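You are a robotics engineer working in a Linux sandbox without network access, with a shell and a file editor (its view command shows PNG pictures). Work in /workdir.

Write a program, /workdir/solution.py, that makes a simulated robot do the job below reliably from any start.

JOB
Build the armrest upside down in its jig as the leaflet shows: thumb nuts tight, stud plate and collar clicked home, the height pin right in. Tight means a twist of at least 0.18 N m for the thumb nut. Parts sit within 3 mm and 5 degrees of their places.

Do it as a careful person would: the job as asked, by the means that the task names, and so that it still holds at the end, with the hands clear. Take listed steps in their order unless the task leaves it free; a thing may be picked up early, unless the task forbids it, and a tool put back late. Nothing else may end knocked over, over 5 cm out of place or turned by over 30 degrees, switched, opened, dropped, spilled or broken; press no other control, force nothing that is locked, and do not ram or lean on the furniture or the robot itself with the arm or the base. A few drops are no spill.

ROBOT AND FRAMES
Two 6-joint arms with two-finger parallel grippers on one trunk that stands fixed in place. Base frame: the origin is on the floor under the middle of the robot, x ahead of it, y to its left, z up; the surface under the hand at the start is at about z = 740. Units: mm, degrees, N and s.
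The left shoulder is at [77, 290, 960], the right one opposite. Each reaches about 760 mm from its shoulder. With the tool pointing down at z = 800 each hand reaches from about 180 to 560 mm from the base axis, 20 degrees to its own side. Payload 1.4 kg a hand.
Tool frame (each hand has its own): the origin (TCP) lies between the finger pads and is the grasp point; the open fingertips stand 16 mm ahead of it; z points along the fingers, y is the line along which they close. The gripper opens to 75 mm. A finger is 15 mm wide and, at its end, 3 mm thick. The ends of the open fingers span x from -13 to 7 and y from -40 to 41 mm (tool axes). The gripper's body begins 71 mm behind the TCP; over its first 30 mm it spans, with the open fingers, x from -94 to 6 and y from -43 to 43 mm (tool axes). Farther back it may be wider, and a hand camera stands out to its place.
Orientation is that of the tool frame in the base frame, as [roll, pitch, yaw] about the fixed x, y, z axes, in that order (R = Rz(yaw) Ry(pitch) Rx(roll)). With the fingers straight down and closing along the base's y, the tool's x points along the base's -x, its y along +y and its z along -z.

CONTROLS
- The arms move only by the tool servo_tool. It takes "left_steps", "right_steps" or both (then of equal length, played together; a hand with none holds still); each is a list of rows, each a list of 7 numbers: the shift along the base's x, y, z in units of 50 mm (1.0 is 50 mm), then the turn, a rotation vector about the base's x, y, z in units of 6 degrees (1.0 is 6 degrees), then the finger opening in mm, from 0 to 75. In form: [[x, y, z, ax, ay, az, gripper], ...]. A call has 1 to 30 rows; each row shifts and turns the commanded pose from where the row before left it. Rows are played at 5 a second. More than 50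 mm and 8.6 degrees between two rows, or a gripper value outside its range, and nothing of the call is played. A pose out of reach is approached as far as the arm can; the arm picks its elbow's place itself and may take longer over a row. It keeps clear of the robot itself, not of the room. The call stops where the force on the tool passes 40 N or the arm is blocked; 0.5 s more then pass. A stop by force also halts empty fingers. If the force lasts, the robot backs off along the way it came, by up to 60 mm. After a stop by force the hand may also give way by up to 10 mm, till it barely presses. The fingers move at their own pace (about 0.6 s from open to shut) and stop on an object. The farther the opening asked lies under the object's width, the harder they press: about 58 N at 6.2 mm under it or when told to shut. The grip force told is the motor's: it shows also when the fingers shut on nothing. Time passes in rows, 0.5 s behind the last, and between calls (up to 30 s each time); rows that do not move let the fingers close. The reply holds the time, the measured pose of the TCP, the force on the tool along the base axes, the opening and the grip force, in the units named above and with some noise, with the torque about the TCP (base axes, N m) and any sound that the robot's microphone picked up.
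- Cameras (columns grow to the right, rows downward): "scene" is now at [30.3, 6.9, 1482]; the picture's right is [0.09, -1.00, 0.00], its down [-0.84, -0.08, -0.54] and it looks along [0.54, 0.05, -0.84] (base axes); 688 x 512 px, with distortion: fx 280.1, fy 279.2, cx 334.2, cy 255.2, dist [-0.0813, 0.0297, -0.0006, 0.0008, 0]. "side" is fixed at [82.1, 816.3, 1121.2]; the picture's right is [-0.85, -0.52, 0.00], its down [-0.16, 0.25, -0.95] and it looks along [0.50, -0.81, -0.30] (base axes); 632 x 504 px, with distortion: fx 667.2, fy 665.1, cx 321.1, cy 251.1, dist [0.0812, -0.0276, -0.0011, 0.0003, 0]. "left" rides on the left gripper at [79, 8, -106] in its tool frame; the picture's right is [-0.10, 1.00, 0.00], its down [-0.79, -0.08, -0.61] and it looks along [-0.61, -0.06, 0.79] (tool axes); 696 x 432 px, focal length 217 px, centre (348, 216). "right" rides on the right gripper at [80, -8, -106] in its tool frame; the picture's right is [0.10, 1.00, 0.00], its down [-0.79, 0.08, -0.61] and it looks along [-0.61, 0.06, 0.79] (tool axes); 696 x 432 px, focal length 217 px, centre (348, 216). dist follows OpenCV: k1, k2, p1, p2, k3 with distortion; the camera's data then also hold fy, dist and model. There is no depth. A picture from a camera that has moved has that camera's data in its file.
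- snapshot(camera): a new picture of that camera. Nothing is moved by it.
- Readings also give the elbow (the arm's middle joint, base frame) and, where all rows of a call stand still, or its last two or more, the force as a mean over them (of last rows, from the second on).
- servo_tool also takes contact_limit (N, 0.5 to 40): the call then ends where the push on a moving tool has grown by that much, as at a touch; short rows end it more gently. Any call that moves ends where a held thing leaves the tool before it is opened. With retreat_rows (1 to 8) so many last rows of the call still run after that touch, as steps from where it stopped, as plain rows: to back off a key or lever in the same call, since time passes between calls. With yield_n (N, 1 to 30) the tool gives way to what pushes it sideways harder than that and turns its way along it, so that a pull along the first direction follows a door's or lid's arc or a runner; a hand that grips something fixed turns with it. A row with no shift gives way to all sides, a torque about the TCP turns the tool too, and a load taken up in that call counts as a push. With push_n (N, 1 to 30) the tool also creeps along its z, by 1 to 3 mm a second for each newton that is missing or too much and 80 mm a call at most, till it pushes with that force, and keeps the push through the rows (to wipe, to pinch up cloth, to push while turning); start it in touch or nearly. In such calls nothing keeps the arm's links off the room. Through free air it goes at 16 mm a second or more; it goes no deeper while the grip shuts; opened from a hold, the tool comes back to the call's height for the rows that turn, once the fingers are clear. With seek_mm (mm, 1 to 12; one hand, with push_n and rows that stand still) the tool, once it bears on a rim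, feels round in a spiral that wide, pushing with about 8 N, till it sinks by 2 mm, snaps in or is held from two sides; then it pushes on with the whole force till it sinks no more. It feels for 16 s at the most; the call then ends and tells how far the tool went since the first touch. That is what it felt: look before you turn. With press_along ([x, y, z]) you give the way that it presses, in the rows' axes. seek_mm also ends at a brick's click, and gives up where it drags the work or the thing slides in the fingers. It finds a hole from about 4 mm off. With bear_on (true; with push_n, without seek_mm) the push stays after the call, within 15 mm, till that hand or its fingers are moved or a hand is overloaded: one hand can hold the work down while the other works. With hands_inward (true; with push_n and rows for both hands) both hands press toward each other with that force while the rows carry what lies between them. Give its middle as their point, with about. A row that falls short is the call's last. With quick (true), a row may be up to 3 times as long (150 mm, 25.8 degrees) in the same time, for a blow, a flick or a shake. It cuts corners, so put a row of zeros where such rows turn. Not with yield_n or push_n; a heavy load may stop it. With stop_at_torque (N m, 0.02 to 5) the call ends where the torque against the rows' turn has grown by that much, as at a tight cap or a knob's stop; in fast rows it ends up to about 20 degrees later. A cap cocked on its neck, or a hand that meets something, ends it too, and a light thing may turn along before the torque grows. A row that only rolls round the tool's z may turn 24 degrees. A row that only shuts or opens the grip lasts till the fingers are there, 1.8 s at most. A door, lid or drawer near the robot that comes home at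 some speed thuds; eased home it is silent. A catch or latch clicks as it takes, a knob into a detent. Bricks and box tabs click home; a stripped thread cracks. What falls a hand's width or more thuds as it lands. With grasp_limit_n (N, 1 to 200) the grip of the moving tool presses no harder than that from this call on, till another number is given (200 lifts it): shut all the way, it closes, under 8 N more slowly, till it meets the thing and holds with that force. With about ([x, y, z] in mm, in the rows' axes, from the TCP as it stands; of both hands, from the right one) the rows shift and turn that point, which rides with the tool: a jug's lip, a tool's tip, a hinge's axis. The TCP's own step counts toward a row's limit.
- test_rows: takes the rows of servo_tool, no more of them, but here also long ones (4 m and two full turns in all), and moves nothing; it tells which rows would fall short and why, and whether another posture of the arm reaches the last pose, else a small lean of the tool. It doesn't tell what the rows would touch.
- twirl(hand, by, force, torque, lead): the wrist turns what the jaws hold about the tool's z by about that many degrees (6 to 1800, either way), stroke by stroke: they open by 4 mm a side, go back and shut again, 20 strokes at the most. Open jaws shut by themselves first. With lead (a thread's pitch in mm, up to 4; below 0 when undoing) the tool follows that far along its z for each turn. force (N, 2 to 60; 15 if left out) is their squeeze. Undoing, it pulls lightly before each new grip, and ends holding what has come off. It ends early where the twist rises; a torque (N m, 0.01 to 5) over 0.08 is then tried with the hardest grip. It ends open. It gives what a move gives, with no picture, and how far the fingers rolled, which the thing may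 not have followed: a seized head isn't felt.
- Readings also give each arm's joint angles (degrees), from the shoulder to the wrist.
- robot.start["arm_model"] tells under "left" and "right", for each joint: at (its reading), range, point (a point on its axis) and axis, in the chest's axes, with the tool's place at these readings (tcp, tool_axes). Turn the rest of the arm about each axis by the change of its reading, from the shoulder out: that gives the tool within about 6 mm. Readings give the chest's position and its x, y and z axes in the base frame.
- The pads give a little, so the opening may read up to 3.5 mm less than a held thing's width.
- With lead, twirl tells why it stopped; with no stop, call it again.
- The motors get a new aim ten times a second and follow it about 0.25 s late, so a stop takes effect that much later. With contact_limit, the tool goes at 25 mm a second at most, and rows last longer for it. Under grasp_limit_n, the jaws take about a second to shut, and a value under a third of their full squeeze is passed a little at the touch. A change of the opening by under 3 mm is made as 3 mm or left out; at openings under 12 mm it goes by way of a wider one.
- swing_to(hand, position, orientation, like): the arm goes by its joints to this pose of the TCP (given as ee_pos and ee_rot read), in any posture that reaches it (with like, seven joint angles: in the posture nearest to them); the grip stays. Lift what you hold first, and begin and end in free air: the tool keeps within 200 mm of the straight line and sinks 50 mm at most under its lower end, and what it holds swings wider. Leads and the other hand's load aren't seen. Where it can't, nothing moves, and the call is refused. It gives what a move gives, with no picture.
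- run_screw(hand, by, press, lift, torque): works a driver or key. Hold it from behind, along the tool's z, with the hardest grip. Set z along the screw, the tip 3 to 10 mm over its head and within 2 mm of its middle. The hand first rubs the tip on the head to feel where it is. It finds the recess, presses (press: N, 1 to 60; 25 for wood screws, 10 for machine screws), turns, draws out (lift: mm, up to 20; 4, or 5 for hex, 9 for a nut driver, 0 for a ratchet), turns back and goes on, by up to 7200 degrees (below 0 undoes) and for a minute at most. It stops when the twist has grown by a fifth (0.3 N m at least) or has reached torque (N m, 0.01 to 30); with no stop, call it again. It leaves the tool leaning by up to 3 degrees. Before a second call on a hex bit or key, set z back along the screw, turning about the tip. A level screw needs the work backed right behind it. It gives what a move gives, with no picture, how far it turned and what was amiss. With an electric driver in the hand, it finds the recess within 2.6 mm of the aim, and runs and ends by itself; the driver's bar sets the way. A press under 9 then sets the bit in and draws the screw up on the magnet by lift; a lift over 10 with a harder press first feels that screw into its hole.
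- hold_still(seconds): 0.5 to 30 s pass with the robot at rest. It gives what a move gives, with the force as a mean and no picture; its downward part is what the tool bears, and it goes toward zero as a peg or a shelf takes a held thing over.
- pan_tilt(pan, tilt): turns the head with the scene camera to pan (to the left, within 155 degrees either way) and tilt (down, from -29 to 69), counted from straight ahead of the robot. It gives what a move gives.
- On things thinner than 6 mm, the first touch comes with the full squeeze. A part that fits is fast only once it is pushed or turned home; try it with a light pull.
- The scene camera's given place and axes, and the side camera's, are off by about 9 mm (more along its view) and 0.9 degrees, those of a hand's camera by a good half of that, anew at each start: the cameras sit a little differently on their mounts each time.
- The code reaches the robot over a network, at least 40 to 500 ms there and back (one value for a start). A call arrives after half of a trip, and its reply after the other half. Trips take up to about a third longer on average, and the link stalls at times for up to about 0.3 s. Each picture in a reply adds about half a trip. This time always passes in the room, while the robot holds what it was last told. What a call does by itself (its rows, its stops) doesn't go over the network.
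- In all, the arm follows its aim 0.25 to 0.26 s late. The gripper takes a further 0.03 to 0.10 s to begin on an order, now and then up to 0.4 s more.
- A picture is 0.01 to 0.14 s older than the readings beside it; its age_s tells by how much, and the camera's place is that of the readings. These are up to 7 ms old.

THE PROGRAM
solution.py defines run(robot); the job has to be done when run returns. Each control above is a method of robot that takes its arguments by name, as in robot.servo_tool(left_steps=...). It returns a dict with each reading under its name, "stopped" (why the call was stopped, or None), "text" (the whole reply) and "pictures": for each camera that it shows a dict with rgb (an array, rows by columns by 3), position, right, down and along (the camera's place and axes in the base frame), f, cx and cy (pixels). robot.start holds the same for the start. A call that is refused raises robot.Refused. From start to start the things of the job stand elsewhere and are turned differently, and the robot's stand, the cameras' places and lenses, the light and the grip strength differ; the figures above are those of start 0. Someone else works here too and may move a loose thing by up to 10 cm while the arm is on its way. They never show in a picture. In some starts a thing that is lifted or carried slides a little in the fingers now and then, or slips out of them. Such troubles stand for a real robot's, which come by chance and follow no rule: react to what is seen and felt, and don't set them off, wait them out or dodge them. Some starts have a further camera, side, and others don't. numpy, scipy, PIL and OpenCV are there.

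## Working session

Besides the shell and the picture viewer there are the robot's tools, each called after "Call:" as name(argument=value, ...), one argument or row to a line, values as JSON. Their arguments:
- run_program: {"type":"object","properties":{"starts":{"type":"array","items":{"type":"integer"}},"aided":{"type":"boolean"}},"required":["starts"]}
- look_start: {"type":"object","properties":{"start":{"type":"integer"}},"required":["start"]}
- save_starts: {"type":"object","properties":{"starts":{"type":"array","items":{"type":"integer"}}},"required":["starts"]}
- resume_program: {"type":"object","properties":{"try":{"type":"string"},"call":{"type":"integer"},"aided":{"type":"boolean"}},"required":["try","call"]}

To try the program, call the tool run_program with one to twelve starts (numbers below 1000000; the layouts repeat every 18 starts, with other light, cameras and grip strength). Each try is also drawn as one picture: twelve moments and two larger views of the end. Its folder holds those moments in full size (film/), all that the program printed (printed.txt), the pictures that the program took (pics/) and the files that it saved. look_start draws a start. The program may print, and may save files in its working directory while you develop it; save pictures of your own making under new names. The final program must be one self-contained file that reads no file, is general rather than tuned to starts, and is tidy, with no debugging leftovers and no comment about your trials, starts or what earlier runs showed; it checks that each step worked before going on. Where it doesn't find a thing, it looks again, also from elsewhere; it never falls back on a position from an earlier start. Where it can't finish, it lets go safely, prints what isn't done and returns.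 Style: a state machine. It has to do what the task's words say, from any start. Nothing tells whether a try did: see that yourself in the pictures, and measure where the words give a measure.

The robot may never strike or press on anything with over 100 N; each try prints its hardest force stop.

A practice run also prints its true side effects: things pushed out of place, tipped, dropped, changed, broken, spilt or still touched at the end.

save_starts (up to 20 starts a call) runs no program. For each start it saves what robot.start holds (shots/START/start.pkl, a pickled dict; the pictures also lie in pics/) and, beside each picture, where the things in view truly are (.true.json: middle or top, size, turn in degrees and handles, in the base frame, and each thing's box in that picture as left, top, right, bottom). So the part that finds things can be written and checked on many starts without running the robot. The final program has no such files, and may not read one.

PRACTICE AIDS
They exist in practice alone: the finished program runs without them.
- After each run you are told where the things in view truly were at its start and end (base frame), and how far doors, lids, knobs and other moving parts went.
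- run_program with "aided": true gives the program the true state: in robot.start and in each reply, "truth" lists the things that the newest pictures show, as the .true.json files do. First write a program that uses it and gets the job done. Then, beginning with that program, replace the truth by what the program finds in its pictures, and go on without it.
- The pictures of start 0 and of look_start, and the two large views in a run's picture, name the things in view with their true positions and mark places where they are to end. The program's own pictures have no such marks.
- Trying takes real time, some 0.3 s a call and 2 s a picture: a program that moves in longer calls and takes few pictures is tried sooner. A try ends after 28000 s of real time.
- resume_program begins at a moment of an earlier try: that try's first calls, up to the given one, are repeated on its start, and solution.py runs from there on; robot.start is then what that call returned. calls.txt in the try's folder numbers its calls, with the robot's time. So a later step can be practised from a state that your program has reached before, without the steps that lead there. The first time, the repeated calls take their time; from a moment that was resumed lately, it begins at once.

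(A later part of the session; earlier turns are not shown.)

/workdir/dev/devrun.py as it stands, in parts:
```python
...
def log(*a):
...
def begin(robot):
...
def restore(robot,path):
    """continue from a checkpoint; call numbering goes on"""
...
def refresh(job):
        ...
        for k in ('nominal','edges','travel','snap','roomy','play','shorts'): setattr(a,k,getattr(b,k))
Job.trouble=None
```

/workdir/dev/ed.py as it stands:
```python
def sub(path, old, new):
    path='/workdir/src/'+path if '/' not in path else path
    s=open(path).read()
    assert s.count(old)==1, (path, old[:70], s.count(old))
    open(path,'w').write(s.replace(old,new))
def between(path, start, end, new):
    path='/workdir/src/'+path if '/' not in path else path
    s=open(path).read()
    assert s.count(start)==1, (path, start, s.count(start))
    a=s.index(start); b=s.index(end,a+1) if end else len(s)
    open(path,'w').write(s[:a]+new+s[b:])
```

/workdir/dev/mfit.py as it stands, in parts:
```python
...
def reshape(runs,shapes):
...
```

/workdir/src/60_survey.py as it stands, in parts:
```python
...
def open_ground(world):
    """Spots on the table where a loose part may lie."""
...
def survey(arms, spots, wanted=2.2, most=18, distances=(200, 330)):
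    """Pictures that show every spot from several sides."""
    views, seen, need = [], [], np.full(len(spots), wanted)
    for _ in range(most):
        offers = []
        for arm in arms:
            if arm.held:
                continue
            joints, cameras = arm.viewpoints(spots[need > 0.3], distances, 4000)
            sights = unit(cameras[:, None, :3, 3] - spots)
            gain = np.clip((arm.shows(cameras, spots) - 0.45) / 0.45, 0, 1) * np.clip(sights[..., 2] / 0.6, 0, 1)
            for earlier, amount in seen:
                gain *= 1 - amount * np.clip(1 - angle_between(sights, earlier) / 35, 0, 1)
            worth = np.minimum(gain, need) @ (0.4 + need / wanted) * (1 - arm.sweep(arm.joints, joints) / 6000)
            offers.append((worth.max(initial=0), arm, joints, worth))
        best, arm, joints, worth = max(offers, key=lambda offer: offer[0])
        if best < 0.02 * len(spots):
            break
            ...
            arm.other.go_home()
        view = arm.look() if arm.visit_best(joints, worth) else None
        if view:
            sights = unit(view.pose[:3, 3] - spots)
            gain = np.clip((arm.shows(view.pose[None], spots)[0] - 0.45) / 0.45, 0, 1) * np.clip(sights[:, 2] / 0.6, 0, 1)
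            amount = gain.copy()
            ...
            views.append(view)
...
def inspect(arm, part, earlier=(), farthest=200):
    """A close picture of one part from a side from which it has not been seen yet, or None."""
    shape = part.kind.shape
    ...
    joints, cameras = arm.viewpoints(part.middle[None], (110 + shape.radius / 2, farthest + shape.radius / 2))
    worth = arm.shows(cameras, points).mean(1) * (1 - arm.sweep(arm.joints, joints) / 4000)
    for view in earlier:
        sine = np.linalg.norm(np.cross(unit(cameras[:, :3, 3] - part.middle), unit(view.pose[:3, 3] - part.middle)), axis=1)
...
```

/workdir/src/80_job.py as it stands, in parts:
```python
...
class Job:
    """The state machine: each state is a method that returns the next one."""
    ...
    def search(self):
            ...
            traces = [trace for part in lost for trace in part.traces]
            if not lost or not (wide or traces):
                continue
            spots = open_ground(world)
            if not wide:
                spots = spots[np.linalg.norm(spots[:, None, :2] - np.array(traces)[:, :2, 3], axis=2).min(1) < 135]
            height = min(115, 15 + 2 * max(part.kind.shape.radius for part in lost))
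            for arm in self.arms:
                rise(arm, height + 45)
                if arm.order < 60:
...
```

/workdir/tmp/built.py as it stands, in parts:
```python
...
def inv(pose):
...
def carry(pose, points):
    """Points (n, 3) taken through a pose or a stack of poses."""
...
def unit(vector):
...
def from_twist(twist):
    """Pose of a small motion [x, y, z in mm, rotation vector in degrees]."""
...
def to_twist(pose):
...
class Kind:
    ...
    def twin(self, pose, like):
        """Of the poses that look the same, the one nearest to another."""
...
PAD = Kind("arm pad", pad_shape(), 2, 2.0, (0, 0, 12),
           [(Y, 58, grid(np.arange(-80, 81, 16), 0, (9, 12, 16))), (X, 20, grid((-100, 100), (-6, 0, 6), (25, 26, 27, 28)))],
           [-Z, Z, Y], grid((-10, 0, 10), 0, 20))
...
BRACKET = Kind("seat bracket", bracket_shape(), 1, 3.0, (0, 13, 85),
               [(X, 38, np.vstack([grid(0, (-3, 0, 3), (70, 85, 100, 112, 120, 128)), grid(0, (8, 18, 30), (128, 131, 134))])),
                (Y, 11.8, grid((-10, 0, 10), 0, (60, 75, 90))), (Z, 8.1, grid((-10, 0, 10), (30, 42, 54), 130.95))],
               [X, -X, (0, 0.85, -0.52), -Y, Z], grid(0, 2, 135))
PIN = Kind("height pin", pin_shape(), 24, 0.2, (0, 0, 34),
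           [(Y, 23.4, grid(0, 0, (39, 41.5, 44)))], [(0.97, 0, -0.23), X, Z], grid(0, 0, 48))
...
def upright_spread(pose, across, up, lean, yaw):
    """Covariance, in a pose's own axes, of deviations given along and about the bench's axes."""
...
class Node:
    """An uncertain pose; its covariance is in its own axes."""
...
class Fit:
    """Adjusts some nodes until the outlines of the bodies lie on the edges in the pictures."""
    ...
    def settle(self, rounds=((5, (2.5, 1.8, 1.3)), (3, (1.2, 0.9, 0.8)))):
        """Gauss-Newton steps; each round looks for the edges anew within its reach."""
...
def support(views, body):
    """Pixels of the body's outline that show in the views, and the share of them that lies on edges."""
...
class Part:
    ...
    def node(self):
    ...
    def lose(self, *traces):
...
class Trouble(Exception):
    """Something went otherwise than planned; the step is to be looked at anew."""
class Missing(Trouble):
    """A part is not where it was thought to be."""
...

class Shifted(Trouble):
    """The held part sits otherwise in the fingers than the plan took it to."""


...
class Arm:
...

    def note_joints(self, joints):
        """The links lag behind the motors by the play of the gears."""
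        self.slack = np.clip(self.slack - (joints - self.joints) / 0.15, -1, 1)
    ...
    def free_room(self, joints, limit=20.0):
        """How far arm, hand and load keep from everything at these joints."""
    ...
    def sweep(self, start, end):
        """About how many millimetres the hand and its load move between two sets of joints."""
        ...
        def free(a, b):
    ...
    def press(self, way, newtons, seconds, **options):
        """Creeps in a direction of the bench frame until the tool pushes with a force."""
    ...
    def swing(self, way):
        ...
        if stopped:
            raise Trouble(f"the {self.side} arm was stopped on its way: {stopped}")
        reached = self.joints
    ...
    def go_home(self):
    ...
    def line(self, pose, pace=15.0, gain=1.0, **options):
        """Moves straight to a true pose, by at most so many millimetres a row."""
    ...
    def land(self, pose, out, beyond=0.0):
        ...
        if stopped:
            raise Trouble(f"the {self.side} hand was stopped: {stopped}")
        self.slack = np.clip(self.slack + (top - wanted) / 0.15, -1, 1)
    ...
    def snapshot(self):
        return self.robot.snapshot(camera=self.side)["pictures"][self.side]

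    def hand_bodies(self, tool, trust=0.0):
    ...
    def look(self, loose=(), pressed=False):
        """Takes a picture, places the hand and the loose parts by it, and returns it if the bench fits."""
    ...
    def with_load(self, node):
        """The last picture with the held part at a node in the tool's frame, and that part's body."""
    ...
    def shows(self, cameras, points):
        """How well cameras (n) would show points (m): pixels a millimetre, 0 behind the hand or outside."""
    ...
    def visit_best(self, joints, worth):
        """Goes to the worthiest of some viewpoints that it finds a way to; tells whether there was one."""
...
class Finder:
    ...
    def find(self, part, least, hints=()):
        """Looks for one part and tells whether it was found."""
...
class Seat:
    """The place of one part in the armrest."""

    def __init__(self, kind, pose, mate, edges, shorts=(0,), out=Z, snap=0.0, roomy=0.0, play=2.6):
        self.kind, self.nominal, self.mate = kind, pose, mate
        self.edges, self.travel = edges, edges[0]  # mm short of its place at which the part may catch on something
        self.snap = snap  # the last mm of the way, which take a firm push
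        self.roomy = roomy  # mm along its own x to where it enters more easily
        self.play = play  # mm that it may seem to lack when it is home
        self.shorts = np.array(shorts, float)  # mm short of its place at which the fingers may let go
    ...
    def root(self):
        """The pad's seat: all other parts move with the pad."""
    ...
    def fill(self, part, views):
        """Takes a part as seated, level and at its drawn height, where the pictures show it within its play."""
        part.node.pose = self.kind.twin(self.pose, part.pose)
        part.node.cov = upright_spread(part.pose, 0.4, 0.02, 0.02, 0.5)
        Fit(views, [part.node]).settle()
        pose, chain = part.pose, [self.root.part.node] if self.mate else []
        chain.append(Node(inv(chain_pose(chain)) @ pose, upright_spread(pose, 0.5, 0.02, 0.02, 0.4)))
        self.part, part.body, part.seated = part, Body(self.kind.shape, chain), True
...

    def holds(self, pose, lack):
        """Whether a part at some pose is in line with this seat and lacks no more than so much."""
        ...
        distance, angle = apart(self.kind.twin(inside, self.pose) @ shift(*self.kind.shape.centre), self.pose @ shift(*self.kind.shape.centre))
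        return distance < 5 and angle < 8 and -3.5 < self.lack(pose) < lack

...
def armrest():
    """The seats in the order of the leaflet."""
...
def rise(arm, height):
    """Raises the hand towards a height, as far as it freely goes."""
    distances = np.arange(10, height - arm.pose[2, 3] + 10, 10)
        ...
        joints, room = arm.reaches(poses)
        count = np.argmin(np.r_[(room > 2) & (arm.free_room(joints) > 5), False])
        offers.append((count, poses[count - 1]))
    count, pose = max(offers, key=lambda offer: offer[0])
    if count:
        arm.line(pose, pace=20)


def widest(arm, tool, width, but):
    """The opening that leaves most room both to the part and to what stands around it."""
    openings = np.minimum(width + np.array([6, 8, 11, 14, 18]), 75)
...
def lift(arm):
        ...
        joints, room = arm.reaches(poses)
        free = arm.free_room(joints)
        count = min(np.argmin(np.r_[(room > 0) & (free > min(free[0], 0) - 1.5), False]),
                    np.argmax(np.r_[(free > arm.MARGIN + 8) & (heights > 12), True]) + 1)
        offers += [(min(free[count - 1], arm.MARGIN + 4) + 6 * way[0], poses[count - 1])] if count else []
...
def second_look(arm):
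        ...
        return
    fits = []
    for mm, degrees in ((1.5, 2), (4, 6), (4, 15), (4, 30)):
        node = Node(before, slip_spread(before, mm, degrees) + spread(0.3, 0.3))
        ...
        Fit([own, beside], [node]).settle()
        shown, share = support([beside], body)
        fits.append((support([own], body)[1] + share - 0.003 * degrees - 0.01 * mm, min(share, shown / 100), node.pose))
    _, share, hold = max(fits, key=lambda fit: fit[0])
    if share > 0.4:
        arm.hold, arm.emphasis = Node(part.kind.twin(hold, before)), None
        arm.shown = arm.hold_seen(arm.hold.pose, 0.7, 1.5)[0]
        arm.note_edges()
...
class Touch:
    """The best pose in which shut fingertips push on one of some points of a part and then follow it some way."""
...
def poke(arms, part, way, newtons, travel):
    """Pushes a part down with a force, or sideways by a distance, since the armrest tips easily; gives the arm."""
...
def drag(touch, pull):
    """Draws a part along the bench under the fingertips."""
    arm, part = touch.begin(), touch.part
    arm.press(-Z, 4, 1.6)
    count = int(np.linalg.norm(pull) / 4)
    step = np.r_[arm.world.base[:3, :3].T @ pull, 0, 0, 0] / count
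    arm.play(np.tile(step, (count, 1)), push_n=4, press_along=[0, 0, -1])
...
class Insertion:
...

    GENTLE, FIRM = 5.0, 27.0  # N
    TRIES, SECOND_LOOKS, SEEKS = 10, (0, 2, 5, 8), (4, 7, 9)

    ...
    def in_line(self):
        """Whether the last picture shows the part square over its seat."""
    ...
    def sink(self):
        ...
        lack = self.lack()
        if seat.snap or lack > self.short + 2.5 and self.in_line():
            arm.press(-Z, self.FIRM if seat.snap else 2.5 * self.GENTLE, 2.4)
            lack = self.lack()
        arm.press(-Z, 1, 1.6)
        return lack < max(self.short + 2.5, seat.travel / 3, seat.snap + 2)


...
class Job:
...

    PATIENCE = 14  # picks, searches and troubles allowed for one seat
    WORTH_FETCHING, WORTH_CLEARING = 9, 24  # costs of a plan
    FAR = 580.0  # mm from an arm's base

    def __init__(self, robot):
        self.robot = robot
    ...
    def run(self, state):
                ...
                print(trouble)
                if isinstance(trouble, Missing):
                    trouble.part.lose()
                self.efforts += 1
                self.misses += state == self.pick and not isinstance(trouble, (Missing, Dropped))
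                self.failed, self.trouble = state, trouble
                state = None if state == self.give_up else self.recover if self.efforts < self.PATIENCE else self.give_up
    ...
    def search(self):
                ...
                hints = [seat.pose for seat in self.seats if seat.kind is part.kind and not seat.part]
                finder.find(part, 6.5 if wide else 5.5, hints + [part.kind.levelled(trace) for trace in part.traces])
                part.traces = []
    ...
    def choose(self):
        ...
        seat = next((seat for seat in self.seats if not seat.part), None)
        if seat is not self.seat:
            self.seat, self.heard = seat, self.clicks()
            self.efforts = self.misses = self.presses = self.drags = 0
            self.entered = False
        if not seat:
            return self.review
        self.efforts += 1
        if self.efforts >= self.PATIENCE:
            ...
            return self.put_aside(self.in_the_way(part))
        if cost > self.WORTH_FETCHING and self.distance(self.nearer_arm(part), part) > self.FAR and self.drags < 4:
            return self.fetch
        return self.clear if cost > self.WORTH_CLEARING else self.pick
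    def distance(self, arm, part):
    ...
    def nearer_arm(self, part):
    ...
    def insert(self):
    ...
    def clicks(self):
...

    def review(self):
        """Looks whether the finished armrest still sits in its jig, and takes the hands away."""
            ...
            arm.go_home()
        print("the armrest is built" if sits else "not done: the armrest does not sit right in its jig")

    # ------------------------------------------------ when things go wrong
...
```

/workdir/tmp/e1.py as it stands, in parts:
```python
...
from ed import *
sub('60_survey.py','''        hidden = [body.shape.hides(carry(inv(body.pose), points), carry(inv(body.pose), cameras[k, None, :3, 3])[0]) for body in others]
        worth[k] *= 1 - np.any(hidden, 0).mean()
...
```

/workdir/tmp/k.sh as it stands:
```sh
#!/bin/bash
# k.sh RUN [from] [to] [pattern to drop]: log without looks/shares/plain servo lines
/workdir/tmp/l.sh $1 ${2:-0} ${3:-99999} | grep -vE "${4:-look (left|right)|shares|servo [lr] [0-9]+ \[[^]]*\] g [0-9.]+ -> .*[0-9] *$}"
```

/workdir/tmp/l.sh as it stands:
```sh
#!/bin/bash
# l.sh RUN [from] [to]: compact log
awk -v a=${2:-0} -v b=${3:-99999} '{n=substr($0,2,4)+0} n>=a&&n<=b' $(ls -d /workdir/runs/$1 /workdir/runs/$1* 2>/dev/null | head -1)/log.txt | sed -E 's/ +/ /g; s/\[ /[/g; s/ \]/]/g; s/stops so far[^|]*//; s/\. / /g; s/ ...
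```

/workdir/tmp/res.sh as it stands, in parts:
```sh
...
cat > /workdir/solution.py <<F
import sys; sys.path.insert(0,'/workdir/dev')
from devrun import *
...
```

```bash
cd /workdir && timeout 100 python tmp/v.py 037_start28 276,304 1 - both; grep -E "confirm (arm pad|stud plate|arm column)" runs/03[57]_start*/log.txt | grep -v STATE | sed 's/  */ /g; s/runs.//; s/.log.txt//' | cut -c1-150
```

```text
035_start23:[ 160 309 49] confirm arm pad 0.61 [ 0.66 1.01 -0.49 0.35 0.54 0.13] [([507.0, 49.0, 765.0], -90.0, 0)]
035_start23:[ 191 355 54] confirm stud plate 0.88 [ 0.39 0.18 2.74 -0.56 -0.98 -0.05] [([508.0, 49.0, 796.0], 90.0, 0)]
035_start23:[ 193 359 54] confirm stud plate 0.71 [-0.14 -0.22 0.85 -1.04 -0.06 -0.12] [([508.0, 49.0, 796.0], 90.0, 0)]
035_start23:[ 262 464 64] confirm arm column 0.59 [-0.15 -0.12 -0.35 0.27 0.01 -0.1 ] [([508.0, 48.0, 844.0], -91.0, 0)]
035_start33:[ 86 199 37] confirm arm pad 0.73 [ 0.99 -0.76 0.13 0.15 0.02 0.05] [([559.0, 0.0, 765.0], -90.0, 0)]
035_start33:[ 120 259 40] confirm stud plate 0.94 [-1.24 0.05 3.2 -0.14 0.42 -0.17] [([559.0, -1.0, 797.0], 90.0, 0)]
035_start33:[ 132 286 41] confirm stud plate 0.92 [-1.15 -0.18 0.55 0.12 0.46 -0.04] [([559.0, -1.0, 796.0], 90.0, 0)]
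035_start33:[ 550 1254 145] confirm arm column 0.72 [ 0.32 -0.22 -0.22 0.09 0.08 0.01] [([559.0, -1.0, 844.0], -90.0, 0)]
035_start35:[ 84 176 35] confirm arm pad 0.67 [-0.55 -0.16 5. 0.7 3.8 0.23] [([464.0, -255.0, 772.0], 45.0, 4)]
035_start35:[ 86 181 35] confirm arm pad 0.6 [-1.98 -0.03 7.14 1.28 4.22 -0.06] [([464.0, -255.0, 772.0], 45.0, 4)]
035_start35:[ 97 200 36] confirm arm pad 0.81 [-0.2 -0.4 -0.31 0.3 0.28 -0.01] [([465.0, -253.0, 765.0], 45.0, 0)]
035_start35:[ 131 256 40] confirm stud plate 0.85 [-0.66 0.03 0.43 -0.16 -0.08 0.32] [([464.0, -253.0, 796.0], -135.0, 0)]
035_start35:[ 195 375 49] confirm arm column 0.62 [ 0.3 0.24 0.35 0.05 -0.1 0.53] [([465.0, -252.0, 844.0], 45.0, 0)]
035_start38:[ 107 191 39] confirm arm pad 0.76 [-0.37 -0.52 0.29 0.02 -0. -0.23] [([508.0, -1.0, 765.0], 90.0, 0)]
035_start38:[ 137 242 43] confirm stud plate 0.93 [-1.9 0.19 2.3 1.08 1.42 0.18] [([508.0, -1.0, 797.0], 90.0, 0)]
035_start38:[ 151 268 44] confirm stud plate 0.88 [-0.53 0.47 -0.39 0.16 -0.14 -0.11] [([508.0, -1.0, 796.0], 90.0, 0)]
035_start38:[ 217 366 53] confirm arm column 0.71 [ 0.16 -0.43 0.17 0.24 0.14 -0.07] [([509.0, -1.0, 844.0], -91.0, 0)]
035_start42:[ 85 178 37] confirm arm pad 0.73 [ 0.04 -0.17 -1.97 -0.51 0.46 0.17] [([558.0, 0.0, 765.0], 90.0, 0)]
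035_start42:[ 197 353 64] confirm stud plate 0.93 [-0.33 -0.1 3.61 -0.43 -0.19 0.08] [([559.0, -1.0, 797.0], -90.0, 0)]
035_start42:[ 211 379 65] confirm stud plate 0.89 [-1.25 -0.92 0.52 -0.64 0.29 -0.14] [([559.0, -1.0, 796.0], -90.0, 0)]
035_start42:[ 362 613 96] confirm arm column 0.76 [-0.33 0.28 -0.21 0.34 0.01 0.61] [([559.0, -2.0, 844.0], -90.0, 0)]
035_start44:[ 137 274 47] confirm arm pad 0.78 [ 0.18 0.72 -0.98 -0.21 -0.05 -0.03] [([557.0, 0.0, 765.0], 90.0, 0)]
035_start44:[ 251 473 80] confirm stud plate 0.92 [-0.66 -0.04 0.99 -0.22 -0.4 0.09] [([558.0, -1.0, 796.0], -90.0, 0)]
035_start44:[ 359 656 96] confirm arm column 0.74 [-0.24 0.01 0.11 0.45 0.05 0.02] [([559.0, -2.0, 844.0], -90.0, 0)]
037_start19:[ 107 241 51] confirm arm pad 0.75 [-0.37 -0.76 -1.68 -0.07 -0.17 0.22] [([508.0, 50.0, 765.0], 90.0, 0)]
037_start19:[ 163 335 63] confirm stud plate 0.91 [ 0.12 -0.29 3.47 -0.36 -0.24 0.19] [([509.0, 49.0, 797.0], 90.0, 0)]
037_start19:[ 165 340 64] confirm stud plate 0.78 [-0.13 -0.36 3.04 -0.14 -0.8 0.14] [([509.0, 49.0, 797.0], 90.0, 0)]
037_start21:[ 148 314 58] confirm arm pad 0.71 [-0.28 -0.38 0.69 -0.02 0. 0.13] [([508.0, 50.0, 765.0], -90.0, 0)]
037_start21:[ 184 372 64] confirm stud plate 0.9 [ 0. 0.37 0.78 -0.66 0.04 0.21] [([508.0, 49.0, 796.0], -90.0, 0)]
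037_start21:[ 281 538 82] confirm arm column 0.67 [-0.19 -0.88 -0.05 -0.24 0.04 0.05] [([509.0, 49.0, 844.0], -90.0, 0)]
037_start22:[ 89 209 38] confirm arm pad 0.66 [-0.22 -0.22 -0.47 -0. -0.49 -0.03] [([508.0, -51.0, 765.0], -90.0, 0)]
037_start22:[ 174 377 54] confirm stud plate 0.83 [-1.03 0.1 0.69 0.05 0.05 0.01] [([509.0, -51.0, 796.0], -90.0, 0)]
037_start22:[ 249 528 65] confirm arm column 0.69 [ 0.53 -0.26 -0.07 0.05 0.07 0.02] [([509.0, -50.0, 844.0], -90.0, 0)]
037_start25:[ 124 300 52] confirm arm pad 0.78 [ 0.62 -0.68 -0.93 -0.28 -0.25 -0.11] [([508.0, -50.0, 765.0], 90.0, 0)]
037_start25:[ 203 470 71] confirm stud plate 0.8 [ 0.13 -0.24 0.55 -0.61 -0.76 0.09] [([509.0, -50.0, 796.0], -90.0, 0)]
037_start25:[ 272 616 83] confirm arm column 0.72 [-0.54 -0.32 -0.03 0.29 0.16 -0.06] [([509.0, -51.0, 844.0], -90.0, 0)]
037_start27:[ 167 350 62] confirm arm pad 0.74 [-1.4 0.25 -0.86 -0.52 0.06 -0.15] [([508.0, 50.0, 765.0], 90.0, 0)]
037_start27:[ 206 417 68] confirm stud plate 0.91 [ 0.14 0.6 2.29 -0.12 -0.28 0.07] [([508.0, 49.0, 796.0], 90.0, 0)]
037_start27:[ 287 547 81] confirm arm column 0.63 [-0.03 -0.46 0.23 0.16 0.05 0.3 ] [([508.0, 48.0, 844.0], 90.0, 0)]
037_start28:[ 99 196 46] confirm arm pad 0.74 [-0.21 -3.62 -0.15 -0.83 0.9 -0.46] [([508.0, -49.0, 765.0], -90.0, 0)]
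037_start28:[ 276 574 71] confirm stud plate 0.75 [-0.37 4. 1.91 0.24 -0.31 -0.08] [([509.0, -51.0, 797.0], -90.0, 0)]
037_start28:[ 602 1208 113] confirm arm column 0.69 [-0.56 0.19 -0.48 -0.25 0.04 -0.23] [([508.0, -50.0, 844.0], 91.0, 0)]
```

View /workdir/tmp/a.png

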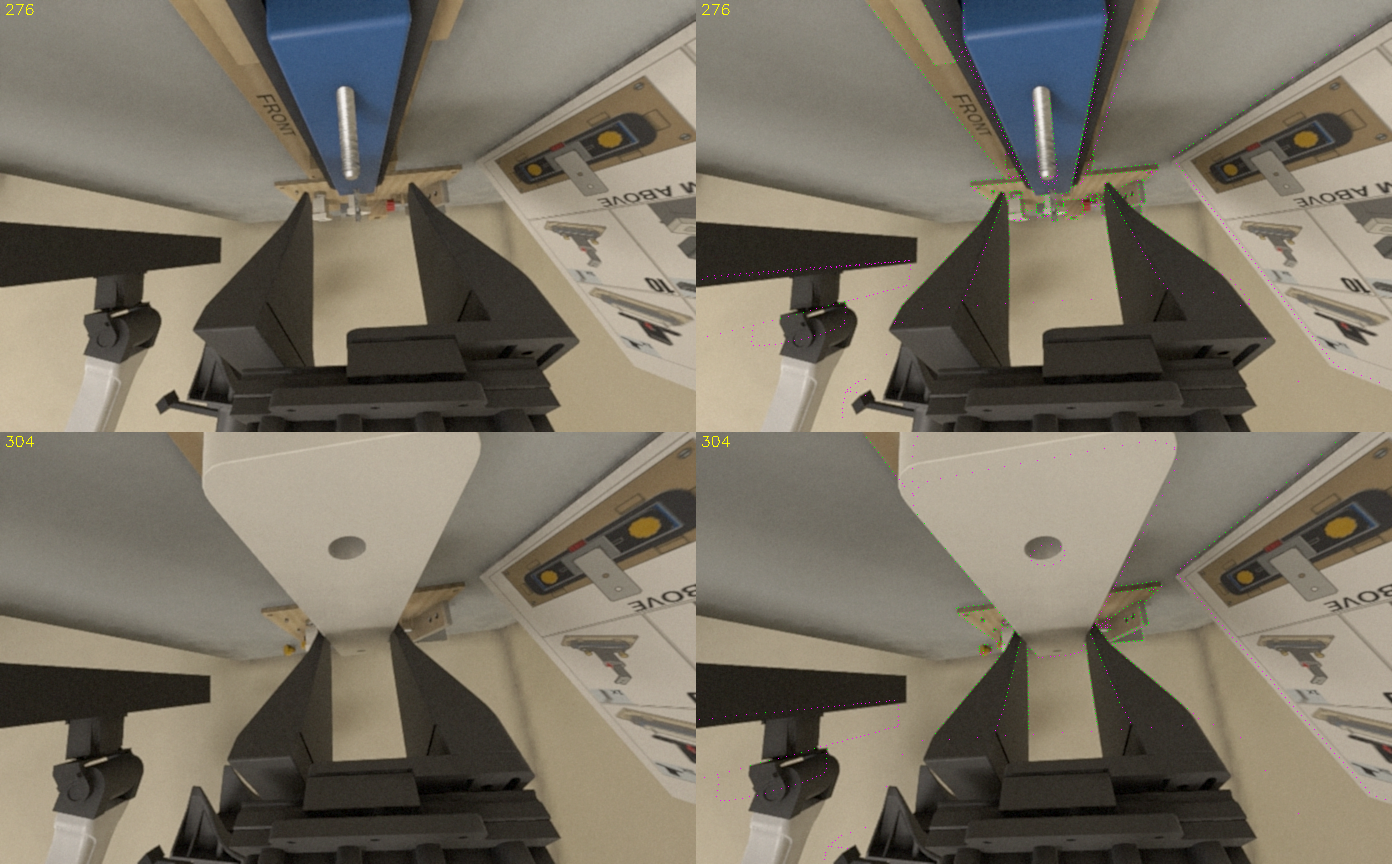

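```bash
cd /workdir && W=190 tmp/k.sh 037_start22 128 152 | grep -E "both|SECOND|SLIP|hold" | cut -c1-150; python tmp/ins.py 037_start28 "arm column" | cut -c1-190 | head -50;  python tmp/ins.py 037_start21 "seat bracket" | cut -c1-190;  python tmp/ins.py 037_start21 "glide strip" | cut -c1-190; timeout 100 python tmp/v.py 037_start22 133,136 1 - both
```

```text
[128 286 49] hold [-0.58 0.04 -0.61 -0.03 0.39 -0.39] bias [-0.06 0.01 0.03 0.05 0.13 0] False
[137 305 50] both 1.11 537 0.71 [0.2 0.91 -4.07 0.11 0.78 -0.19]
[137 305 50] both 1.11 534 0.78 [-1.93 0.34 -4.59 0.2 0.11 0.47]
[137 305 50] both 1.12 534 0.77 [-1.99 0.07 -4.71 -0.16 0.14 0.39]
[137 305 50] both 1.03 525 0.7 [0.65 -0.06 -4.77 -0.42 0.3 0.33]
[137 305 50] SECOND [-1.99 0.07 -4.71 -0.16 0.14 0.39]
[139 307 51] SLIP 3.171505326857205 [-3.74 0.52 3.08 1.2 1.13 -0.01]
[145 319 51] both 1.5 462 0.86 [5.73 0.13 1.44 -0.22 -1.33 -0.07]
[145 319 51] both 1.47 462 0.87 [5.77 -0.02 1.37 -0.67 -1.25 -0.09]
[145 319 51] both 1.44 462 0.86 [5.77 -0.06 1.36 -0.77 -1.25 -0.1]
[145 319 51] both 1.4 462 0.87 [5.76 -0.06 1.37 -0.78 -1.26 -0.09]
[145 319 52] SECOND [5.73 0.13 1.44 -0.22 -1.33 -0.07]
[151 330 52] both 1.51 559 0.85 [-0.09 -0.14 -0.02 -0.54 -0.05 -0.07]
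[151 330 52] both 1.47 559 0.86 [-0.09 -0.2 -0.02 -0.79 -0.05 -0.08]
[151 330 52] both 1.43 559 0.85 [-0.1 -0.23 -0.04 -0.79 -0.05 -0.08]
[151 330 52] both 1.4 559 0.86 [-0.09 -0.2 -0.02 -0.78 -0.05 -0.09]
[151 330 52] SECOND [-0.09 -0.14 -0.02 -0.54 -0.05 -0.07]
439 take arm column grasp [-0. 5.5 54.53 110.4 110.4 -29.58] skew 0
452 hold [-1.73 -0.17 0.39 0.08 0.28 0.07] bias [0.01 0.12 0.1 0.1 -0.07 0.05] False
460 SECOND [0.14 0.24 0.18 -0.1 -0.06 -0.02]
       467: 0.7 -3.8 24.1 T512,-50,868/0 | 473: -0.3 -3.5 24.1 T512,-51,868/0
478 SECOND [-0.22 -0.16 -0.05 0.05 0.09 0.08]
       483: -0.0 -2.7 24.0 T511,-50,868/0 | 489: 0.4 -5.8 24.1 T514,-50,868/0 | 495: -2.3 -5.2 24.1 T513,-52,868/0 | 506: 1.8 -1.9 24.1 T509,-48,868/1
       512: -1.1 -2.7 24.1 T511,-51,868/0 | 518: 0.3 -5.5 24.0 T513,-50,868/0 | 520: 0.9 -1.8 14.2 T507,-41,858/9 | 530: 1.3 -3.8 24.0 T511,-48,868/0
       536: 0.9 -1.9 23.4 T510,-49,868/1
538 TROUBLE the arm column does not find its seat 
551 laid 0.6 [-234.97 -17.67 0.14 0.07 0.01 19.71] [([275, -68, 788], -161, 0)]
552 take arm column grasp [-0. -3.76 55.34 -116.4 116.4 20.53] skew 0
563 hold [0.98 -0.01 1.62 -0.17 -0.29 -0.21] bias [0.06 -0.17 0.22 -0.06 -0.07 -0.05] False
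571 SECOND [-0.01 0.08 0.11 0.34 -0.03 0.01]
       580: -0.2 -1.1 23.7 T509,-50,868/0 | 586: -0.6 -0.8 23.8 T509,-50,868/0
591 SECOND [0.13 0.14 -0.14 -0.05 -0.1 0.05]
       596: -0.7 0.3 17.8 T508,-51,862/0 | 598: -0.5 0.0 -0.1 T508,-50,844/0
602 confirm arm column 0.69 [-0.56 0.19 -0.48 -0.25 0.04 -0.23] [([508, -50, 844], 91, 0)]
1070 take seat bracket grasp [-1.67 -7.33 110.56 -80.12 98.45 42.83] skew 12.901219328831797
1083 hold [-0.56 -1.11 -0.36 -10.92 0.27 -5.75] bias [-0.05 0.19 -0.11 0.12 0.03 -0.] False
1092 SECOND [-0.53 -0.77 -0.87 -0.58 -0.1 12.36]
1092 TROUBLE the seat bracket has shifted in the fingers 
       1106: 0.2 -0.2 99.4 T547,50,970/0 | 1108: -0.2 -0.2 12.8 T547,51,884/0
1111 confirm seat bracket 0.65 [0.11 -0.13 -0.26 0.26 -0.11 0.4] [([547, 50, 869], -90, 0)]
184 take glide strip grasp [-15.03 2.56 16.23 167.46 -5.73 18.57] skew 12.070912927446185
197 hold [-1. 1.42 1.42 8. 1.39 -4.33] bias [-0.01 0.01 -0.04 0.1 -0.01 0.] False
206 SECOND [-0.08 0.63 -0.3 7.07 -0.12 0.04]
206 TROUBLE the glide strip has shifted in the fingers 
216 laid 0.94 [-218.71 241.14 0.04 -0.01 0.01 119.79] [([290, 290, 744], -60, 0)]
216 take glide strip grasp [-3.76 -0. 19.34 -177.27 -0. -31.26] skew 0
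227 hold [0.37 0.11 0.65 0.05 0.39 -0.] bias [-0.07 -0. 0.32 0.01 0.03 -0.] False
235 SECOND [-0.29 -0.14 0.47 -0.36 0.13 0.09]
       240: 0.3 -0.6 26.1 T509,50,818/0 | 242: -0.4 -1.0 0.4 T509,49,792/0
246 confirm glide strip 0.94 [-0.37 -0.55 1.21 -0.22 0.52 0.16] [([509, 49, 792], 91, 0)]
```

View /workdir/tmp/a.png

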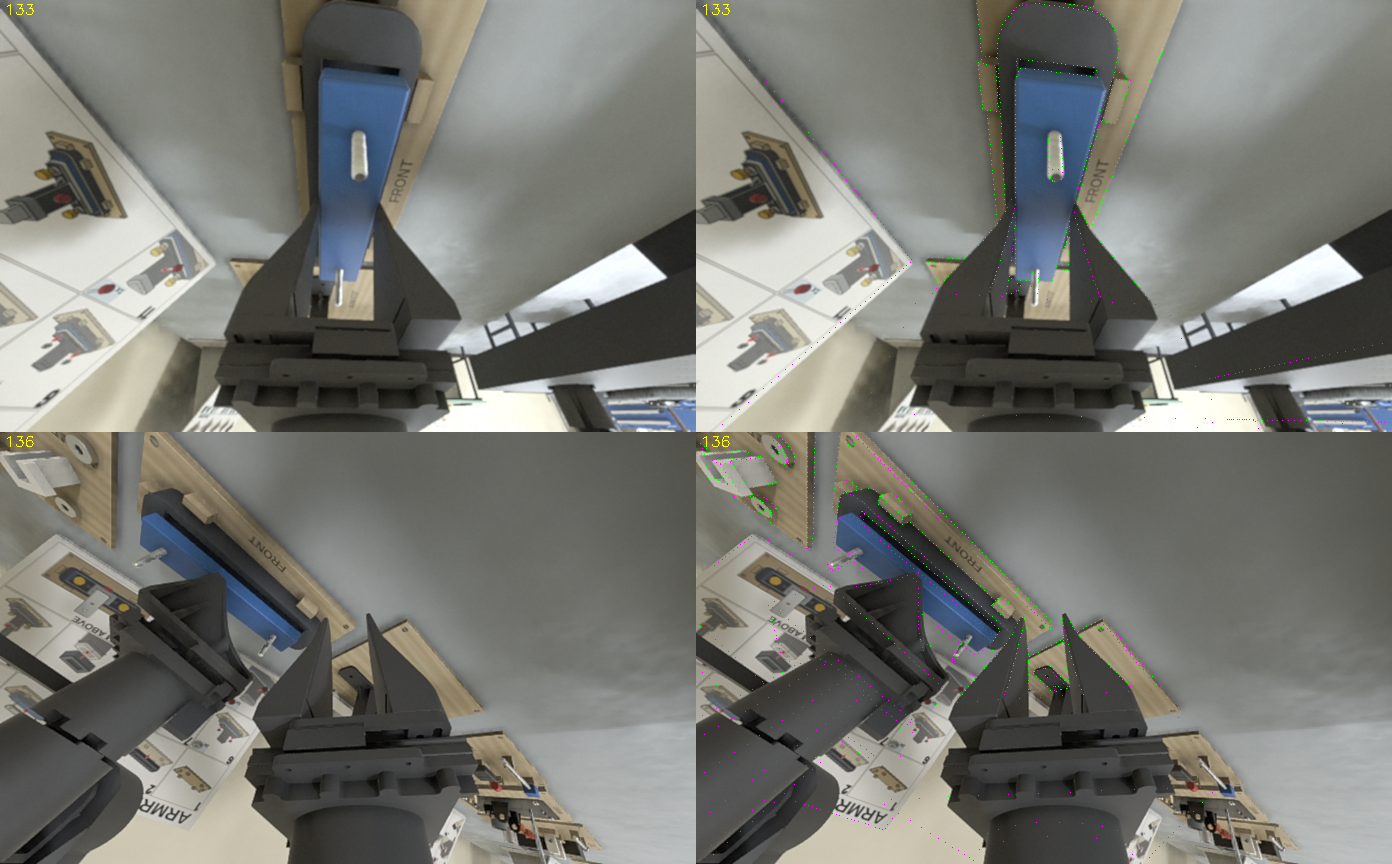

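```bash
cd /workdir && python - <<'EOF'
import re,glob
n=0
for f in glob.glob('runs/03[57]_start*/raw.txt'):
    for block in open(f).read().split('\n# '):
        if 'heard' in block:
            head=block.split('\n')[0][:24]; 
            if 'servo_tool' not in head: print(f,head)
            n+=1; last=block
print(n); print(last[-700:])
EOF
grep -n "travel - 3\|clicks\|self.heard\|\.play\b" src/*.py | cut -c1-170; grep -n "def flattened" -A8 src/10_geometry.py; grep -n "def apart" -A6 src/10_geometry.py; grep -n "def upright_spread" -A8 src/*.py
```

```text
27
: [0.0, -0.01, 0.02]
left_finger_gap: 35.3
left_grip_force: 0.1
left_joint angles: [-24.5, -4.6, 0.0, 111.8, 73.1, 89.8, 0.8]
left_elbow: [59.0, 299.2, 1222.8]
right_ee_pos: [501.1, -45.4, 909.1]
right_ee_rot: [175.0, 24.2, 175.2]
right_contact_force: [-6.4, -1.7, 25.8]
right_mean force: [-3.75, -0.77, 22.64]
right_torque: [-0.28, 0.26, -0.1]
right_finger_gap: 63.0
right_grip_force: 57.2
right_joint angles: [30.5, 42.2, 0.0, 63.6, 51.3, 99.4, 32.2]
right_elbow: [230.0, -200.2, 1156.0]
right joints allow a turn about the tool's z of: [80.0, -150.0]
chest position: [-0.5, 0.0, 960.1]
chest axes: [[1.0, 0.0, 0.0006], [0.0, 1.0, 0.0], [-0.0006, 0.0, 1.0]]
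head pan, tilt: [-5.1, 58.6]
heard: snap
src/50_arm.py:68:        new = joints, self.features(joints, slack), miss - self.play(joints, slack), noise + self.JITTER, self.count
src/50_arm.py:83:        miss = self.features(joints, slack) @ self.weights + self.play(joints, slack)
src/50_arm.py:125:        self.order, self.pinch, self.clicks = 75.0, 0.0, 0
src/50_arm.py:249:            self.clicks += "snap" in self.reply["text"] or "click" in self.reply["text"]
src/50_arm.py:259:        return self.play(np.zeros((int(5 * seconds), 6)), push_n=newtons, press_along=way.tolist(), **options)
src/50_arm.py:264:        self.play(np.outer(np.r_[np.ones(count), 0], np.r_[self.world.base[:3, :3].T @ way, 0, 0, 0]) * distance / count)
src/50_arm.py:277:        stopped = self.play(steps)
src/50_arm.py:300:        return self.play(steps_between(straight(self.read, read, gain * eased(count + (count > 2)))), **options)
src/50_arm.py:317:        stopped = self.play(steps_between(np.concatenate([rising, falling, along(way, heights, read)])))
src/50_arm.py:345:        self.play(np.zeros((1, 6)), **options)
src/50_arm.py:362:            self.play(np.zeros((2, 6)))
src/68_seats.py:14:        self.play = play  # mm that it may seem to lack when it is home
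src/75_skills.py:335:    arm.play(np.tile(step, (count, 1)), push_n=4, press_along=[0, 0, -1])
src/75_skills.py:507:        return self.arm.play(np.vstack([steps_between(self.arm.aim(self.tool(spins))[0]), np.zeros((still, 6))]), **options)
src/80_job.py:20:        self.efforts = self.misses = self.presses = self.drags = self.heard = 0
src/80_job.py:96:            self.seat, self.heard = seat, self.clicks()
src/80_job.py:108:            if seat.holds(part.pose, seat.travel - 3) and self.presses < 3:
src/80_job.py:271:            if seat.loose and seat.holds(part.pose, seat.travel - 3):
src/80_job.py:273:            if seat.snap and self.clicks() == self.heard and self.presses < 2 and seat.holds(part.pose, seat.snap + 3):
src/80_job.py:275:            if seat.holds(part.pose, seat.play + 0.5 * self.presses):
src/80_job.py:280:                return self.push if seat.holds(part.pose, seat.travel - 3) and self.presses < 3 else self.choose
src/80_job.py:290:    def clicks(self):
src/80_job.py:291:        return sum(arm.clicks for arm in self.arms)
src/80_job.py:300:        sits = root.holds(root.part.pose, root.play)
74:def flattened(pose):
75-    """Only the level shift and the turn about the vertical."""
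76-    return frame(turn_onto(pose[:3, 2], Z) @ pose[:3, :3], pose[:3, 3] * [1, 1, 0])
77-
78-
79-def turned_about(point, turn):
80-    return frame(turn, point - turn @ point)
81-
82-
56:def apart(a, b):
57-    """Distance and angle between two poses."""
58-    twist = to_twist(inv(a) @ b)
59-    return np.linalg.norm(twist[..., :3], axis=-1), np.linalg.norm(twist[..., 3:], axis=-1)
60-
61-
62-def angle_between(a, b):
src/30_vision.py:8:def upright_spread(pose, across, up, lean, yaw):
src/30_vision.py-9-    """Covariance, in a pose's own axes, of deviations given along and about the bench's axes."""
src/30_vision.py-10-    back = np.kron(np.eye(2), pose[:3, :3].T)
src/30_vision.py-11-    return back @ spread((across, across, up), (lean, lean, yaw)) @ back.T
src/30_vision.py-12-
src/30_vision.py-13-
src/30_vision.py-14-def slip_spread(hold, mm, degrees):
src/30_vision.py-15-    """Covariance, in a held part's own axes, of its sliding and turning between the finger pads."""
src/30_vision.py-16-    back = inv(shift(z=-6) @ hold)
```

```bash
cd /workdir && cat > tmp/e2.py <<'EOF'
import sys; sys.path.insert(0,'/workdir/dev')
from ed import *
# sounds
sub('50_arm.py','''            self.clicks += "snap" in self.reply["text"] or "click" in self.reply["text"]
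''','''            self.listen(self.reply)
''')
sub('50_arm.py','''    def note_joints(self, joints):
''','''    def listen(self, reply):
        """Counts the parts that are heard to click home, less those heard to pop out again."""
        sounds = reply["text"].partition("heard:")[2].partition("\\n")[0]
        self.clicks += sounds.count("snap") + sounds.count("click") - sounds.count("pop")

    def note_joints(self, joints):
''')
sub('50_arm.py','''        return self.robot.snapshot(camera=self.side)["pictures"][self.side]
''','''        reply = self.robot.snapshot(camera=self.side)
        self.listen(reply)
        return reply["pictures"][self.side]
''')
sub('50_arm.py','''class Shifted(Trouble):''','''class Stopped(Trouble):
    """A hand has met something on its way."""


class Shifted(Trouble):''')
sub('50_arm.py','''raise Trouble(f"the {self.side} arm was stopped on its way: {stopped}")''','''raise Stopped(f"the {self.side} arm was stopped on its way: {stopped}")''')
s=open('/workdir/src/50_arm.py').read()
s=s.replace('raise Trouble(f"the {self.side} hand was stopped: {stopped}")','raise Stopped(f"the {self.side} hand was stopped: {stopped}")')
open('/workdir/src/50_arm.py','w').write(s)
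# seats
sub('68_seats.py','''        self.snap = snap  # the last mm of the way, which take a firm push
''','''        self.snap = snap  # the last mm of the way, which take a firm push
        self.entry = max(self.travel - 3, snap + 3)  # mm short of its place within which the part has gone in
''')
sub('68_seats.py','''        part.node.pose = self.kind.twin(self.pose, part.pose)
        part.node.cov = upright_spread(part.pose, 0.4, 0.02, 0.02, 0.5)
        Fit(views, [part.node]).settle()
        pose, chain = part.pose, [self.root.part.node] if self.mate else []
''','''        drawn = part.node.pose = self.kind.twin(self.pose, part.pose)
        part.node.cov = upright_spread(drawn, 0.4, 0.02, 0.02, 0.5)
        Fit(views, [part.node]).settle()
        pose = drawn @ from_twist(np.clip(to_twist(inv(drawn) @ part.pose), -self.SLACK, self.SLACK))
        chain = [self.root.part.node] if self.mate else []
''')
sub('68_seats.py','''    """The place of one part in the armrest."""

''','''    """The place of one part in the armrest."""

    SLACK = np.array([1.0, 1.0, 1.0, 0.6, 0.6, 0.6])  # mm and degrees by which a seated part can lie off its place

''')
sub('68_seats.py','''    def holds(self, pose, lack):''','''    def holds(self, pose, lack, aside=5.0):''')
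sub('68_seats.py','''return distance < 5 and angle < 8''','''return distance < aside and angle < 8''')
# survey
sub('60_survey.py','''    views, seen, need = [], [], np.full(len(spots), wanted)
    for _ in range(most):
        offers = []
        for arm in arms:
            if arm.held:
                continue
''','''    views, seen, stuck, need = [], [], [], np.full(len(spots), wanted)
    for _ in range(most):
        offers = [(0, None, None, None)]
        for arm in arms:
            if arm.held or stuck.count(arm) > 1:
                continue
''')
sub('60_survey.py','''        view = arm.look() if arm.visit_best(joints, worth) else None
        if view:
''','''        if not arm.visit_best(joints, worth):
            stuck.append(arm)
        elif view := arm.look():
''')
sub('60_survey.py','''    worth = arm.shows(cameras, points).mean(1) * (1 - arm.sweep(arm.joints, joints) / 4000)
''','''    spokes = points - part.middle
    breadth = np.sum(np.cross(unit(cameras[:, None, :3, 3] - part.middle), spokes) ** 2, 2) + shape.radius ** 2 / 8
    worth = np.mean(arm.shows(cameras, points) * breadth, 1) * (1 - arm.sweep(arm.joints, joints) / 4000)
''')
sub('60_survey.py','''    """A close picture of one part from a side from which it has not been seen yet, or None."""''',
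'''    """A close picture of one part from a broad side from which it has not been seen yet, or None."""''')
# skills
sub('75_skills.py','''    """Raises the hand towards a height, as far as it freely goes."""''','''    """Raises the hand to a height, or takes it home where it does not freely go up."""''')
sub('75_skills.py','''        count = np.argmin(np.r_[(room > 2) & (arm.free_room(joints) > 5), False])
''','''        free = arm.free_room(joints)
        count = np.argmin(np.r_[(room > 2) & (free > min(free[0] - 1.5, 5)), False])
''')
sub('75_skills.py','''        arm.line(pose, pace=20)

''','''        arm.line(pose, pace=20)
    if arm.pose[2, 3] < height - 20:
        arm.go_home()

''')
sub('75_skills.py','''    fits = []
    for mm, degrees in ((1.5, 2), (4, 6), (4, 15), (4, 30)):''','''    own, body = arm.with_load(Node(before))
    body.emphasis = None
    fits, least = [], 0.7 * support([own], body)[1]
    for mm, degrees in ((1.5, 2), (4, 6), (4, 15), (4, 30)):''')
sub('75_skills.py','''        shown, share = support([beside], body)
        fits.append((support([own], body)[1] + share - 0.003 * degrees - 0.01 * mm, min(share, shown / 100), node.pose))
        log('  both', round(fits[-1][0], 2), round(shown), round(share, 2), to_twist(inv(before) @ part.kind.twin(node.pose, before)))
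    _, share, hold = max(fits, key=lambda fit: fit[0])
    if share > 0.4:
''','''        own_share, (shown, share) = support([own], body)[1], support([beside], body)
        sound = own_share > least and share > 0.4 and shown > 40
        fits.append((own_share + share - 0.003 * degrees - 0.01 * mm, sound, node.pose))
        log('  both', round(least / 0.7, 2), round(own_share, 2), round(shown), round(share, 2), to_twist(inv(before) @ part.kind.twin(node.pose, before)))
    _, sound, hold = max(fits, key=lambda fit: fit[0])
    if sound:
''')
sub('75_skills.py','''    arm, part = touch.begin(), touch.part
    arm.press(-Z, 4, 1.6)
''','''    arm, part = touch.begin(), touch.part
    newtons = 3 + 2 * part.kind.weight
    arm.press(-Z, newtons, 1.8)
''')
sub('75_skills.py','push_n=4, press_along=[0, 0, -1])\n    arm.press(-Z, 1, 1.2)','push_n=newtons, press_along=[0, 0, -1])\n    arm.press(-Z, 1, 1.2)')
sub('75_skills.py','''        if seat.snap or lack > self.short + 2.5 and self.in_line():
            arm.press(-Z, self.FIRM if seat.snap else 2.5 * self.GENTLE, 2.4)
            lack = self.lack()
        arm.press(-Z, 1, 1.6)
        return lack < max(self.short + 2.5, seat.travel / 3, seat.snap + 2)
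''','''        if lack > max(self.short, seat.snap) + 2.5 and self.in_line():
            arm.press(-Z, 2.5 * self.GENTLE, 2.4)
            lack = self.lack()
        arm.press(-Z, 1, 1.6)
        return lack < max(self.short + 2.5, seat.travel / 3, seat.snap + 2)
''')
sub('75_skills.py','''    GENTLE, FIRM = 5.0, 27.0  # N
''','''    GENTLE = 5.0  # N
''')
# job
sub('80_job.py','''    PATIENCE = 14 ''','''    PATIENCE = 18 ''')
sub('80_job.py','''    FAR = 580.0  # mm from an arm's base
''','''    FAR = 580.0  # mm from an arm's base
    FIRM = 27.0  # N that click a part home
''')
sub('80_job.py','self.drags = self.heard = 0','self.drags = self.relatches = 0')
sub('80_job.py','''        if seat is not self.seat:
            self.seat, self.heard = seat, self.clicks()
''','''        if seat is not self.seat:
            self.seat = seat
''')
sub('80_job.py','''        if not seat:
            return self.review
''','''        if self.unlatched() > 0 and self.relatches < 5:
            return self.relatch
        if not seat:
            return self.review
''')
sub('80_job.py','''            if seat.holds(part.pose, seat.travel - 3) and self.presses < 3:
                self.plan''','''            if seat.holds(part.pose, seat.entry) and self.presses < 3:
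                self.plan''')
sub('80_job.py','''        if cost > self.WORTH_FETCHING and self.distance(self.nearer_arm(part), part) > self.FAR and self.drags < 4:
''','''        far = self.distance(self.nearer_arm(part), part) > self.FAR
        if far and cost > self.WORTH_FETCHING + 6 * self.drags and self.drags < 4:
''')
sub('80_job.py','''finder.find(part, 6.5 if wide else 5.5, hints +''','''least = max(6.5 if wide else 5.5, part.kind.shape.radius / 8)
                finder.find(part, least, hints +''')
between('80_job.py','''            if seat.loose and seat.holds(part.pose, seat.travel - 3):''','''    def review(self):''','''            inside, clicked = seat.holds(part.pose, seat.entry), self.unlatched() < 0
            if inside and seat.loose:
                return self.tighten
            if inside and seat.snap and not clicked and self.presses < 3:
                return self.push
            lack = seat.entry if seat.snap and clicked else seat.play + 0.5 * self.presses
            if seat.holds(part.pose, lack, 1.6 if len(views) == 1 else 5):
                seat.fill(part, views)
                print(f"the {part.kind.name} is in its place")
                return self.choose
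            if len(views) > 1:
                return self.push if inside and self.presses < 3 else self.choose
        raise Missing(part)

    def push(self):
        """Presses a part home that stands proud of its seat."""
        seat, part = self.seat, self.plan.part
        self.presses += 1
        newtons = self.FIRM - 1 + self.presses if seat.snap else 8 * self.presses
        self.arm = poke(self.arms, part, -seat.out, newtons, max(seat.lack(part.pose), 0))
        return self.confirm

    def unlatched(self):
        """How many more clicks the seated parts should have made than were heard."""
        return sum(bool(seat.snap and seat.part) for seat in self.seats) - sum(arm.clicks for arm in self.arms)

    def relatch(self):
        """Presses on the topmost part that can be reached, since one under it has popped out of its catch."""
        self.relatches += 1
        stack = [seat.part for seat in self.seats if seat.part and seat.kind not in (PAD, BRACKET, PIN)]
        for part in reversed(stack):
            if Touch(self.arms, part, carry(part.pose, part.kind.presses), -Z, -Z).cost < np.inf:
                self.arm = poke(self.arms, part, -Z, self.FIRM + 1, 2)
                break
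        return self.choose

''')
sub('80_job.py','''        print("the armrest is built" if sits else "not done: the armrest does not sit right in its jig")
''','''        if not sits:
            print("not done: the armrest does not sit right in its jig")
        elif self.unlatched() > 0:
            print("not done: the stud plate or the collar has not clicked home")
        else:
            print("the armrest is built")
''')
sub('80_job.py','''                if isinstance(trouble, Missing):
                    trouble.part.lose()
''','''                if isinstance(trouble, Missing):
                    trouble.part.lose()
                elif isinstance(trouble, Stopped) and state == self.pick and not self.arm.held:
                    self.plan.part.lose()
''')
EOF
python tmp/e2.py && python dev/build.py tmp/built.py && sed -i 's/^Job.trouble=None/Job.trouble=None; Job.relatches=0; Seat.entry=property(lambda s: max(s.travel-3,s.snap+3), lambda s,v: None)/' dev/devrun.py && cat tmp/res.sh
```

```text
LEFT log( 1011 return np.log(np.asarray(rgb, np.float32) + 4)
3212 lines
#!/bin/bash
# res.sh RUN CALL [state] : solution.py resumes from a checkpoint (full run if the robot's time is 0)
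cp=$(ls /workdir/runs/$1/cp/$(printf %04d $2)_${3:-}* | head -1); echo $cp
cat > /workdir/solution.py <<F
import sys; sys.path.insert(0,'/workdir/dev')
from devrun import *
def run(robot):
    robot=begin(robot)
    if robot.t==0:
        job=Job(robot); return job.run(job.locate)
    job,state=restore(robot,'$cp'); refresh(job)
    job.run(state)
F
```

```bash
cd /workdir && cat > tmp/e3.py <<'EOF'
import sys; sys.path.insert(0,'/workdir/dev')
from ed import *
sub('80_job.py','''            if not lost or not (wide or traces):
                continue
            spots = open_ground(world)
            if not wide:
                spots = spots[np.linalg.norm(spots[:, None, :2] - np.array(traces)[:, :2, 3], axis=2).min(1) < 135]
''','''            spots = open_ground(world)
            if not wide:
                spots = spots[(np.linalg.norm(spots[:, None, :2] - np.reshape(traces, (-1, 4, 4))[:, :2, 3], axis=2) < 135).any(1)]
            if not lost or not len(spots):
                continue
''')
EOF
python tmp/e3.py; ls runs/035_start23/cp | sed -n 28,48p | tr '\n' ' '
cat > solution.py <<'EOF'
import sys,glob; sys.path.insert(0,'/workdir/dev')
from devrun import *
def run(robot):
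    robot=begin(robot)
    job,state=restore(robot,sorted(glob.glob('/workdir/runs/035_start23/cp/043*_confirm*'))[0]); refresh(job)
    job.arms[0].clicks-=1
    old=job.choose
    Job.pick=lambda s: None
    job.run(state)
EOF
```

```text
0277_deliver.pkl 0280_insert.pkl 0330_confirm.pkl 0335_choose.pkl 0335_pick.pkl 0351_deliver.pkl 0354_insert.pkl 0363_confirm.pkl 0364_choose.pkl 0364_pick.pkl 0381_deliver.pkl 0384_insert.pkl 0431_confirm.pkl 0432_tighten.pkl 0644_confirm.pkl 0645_choose.pkl 0645_pick.pkl 0659_deliver.pkl 0661_insert.pkl 0672_confirm.pkl 0673_tighten.pkl 
```

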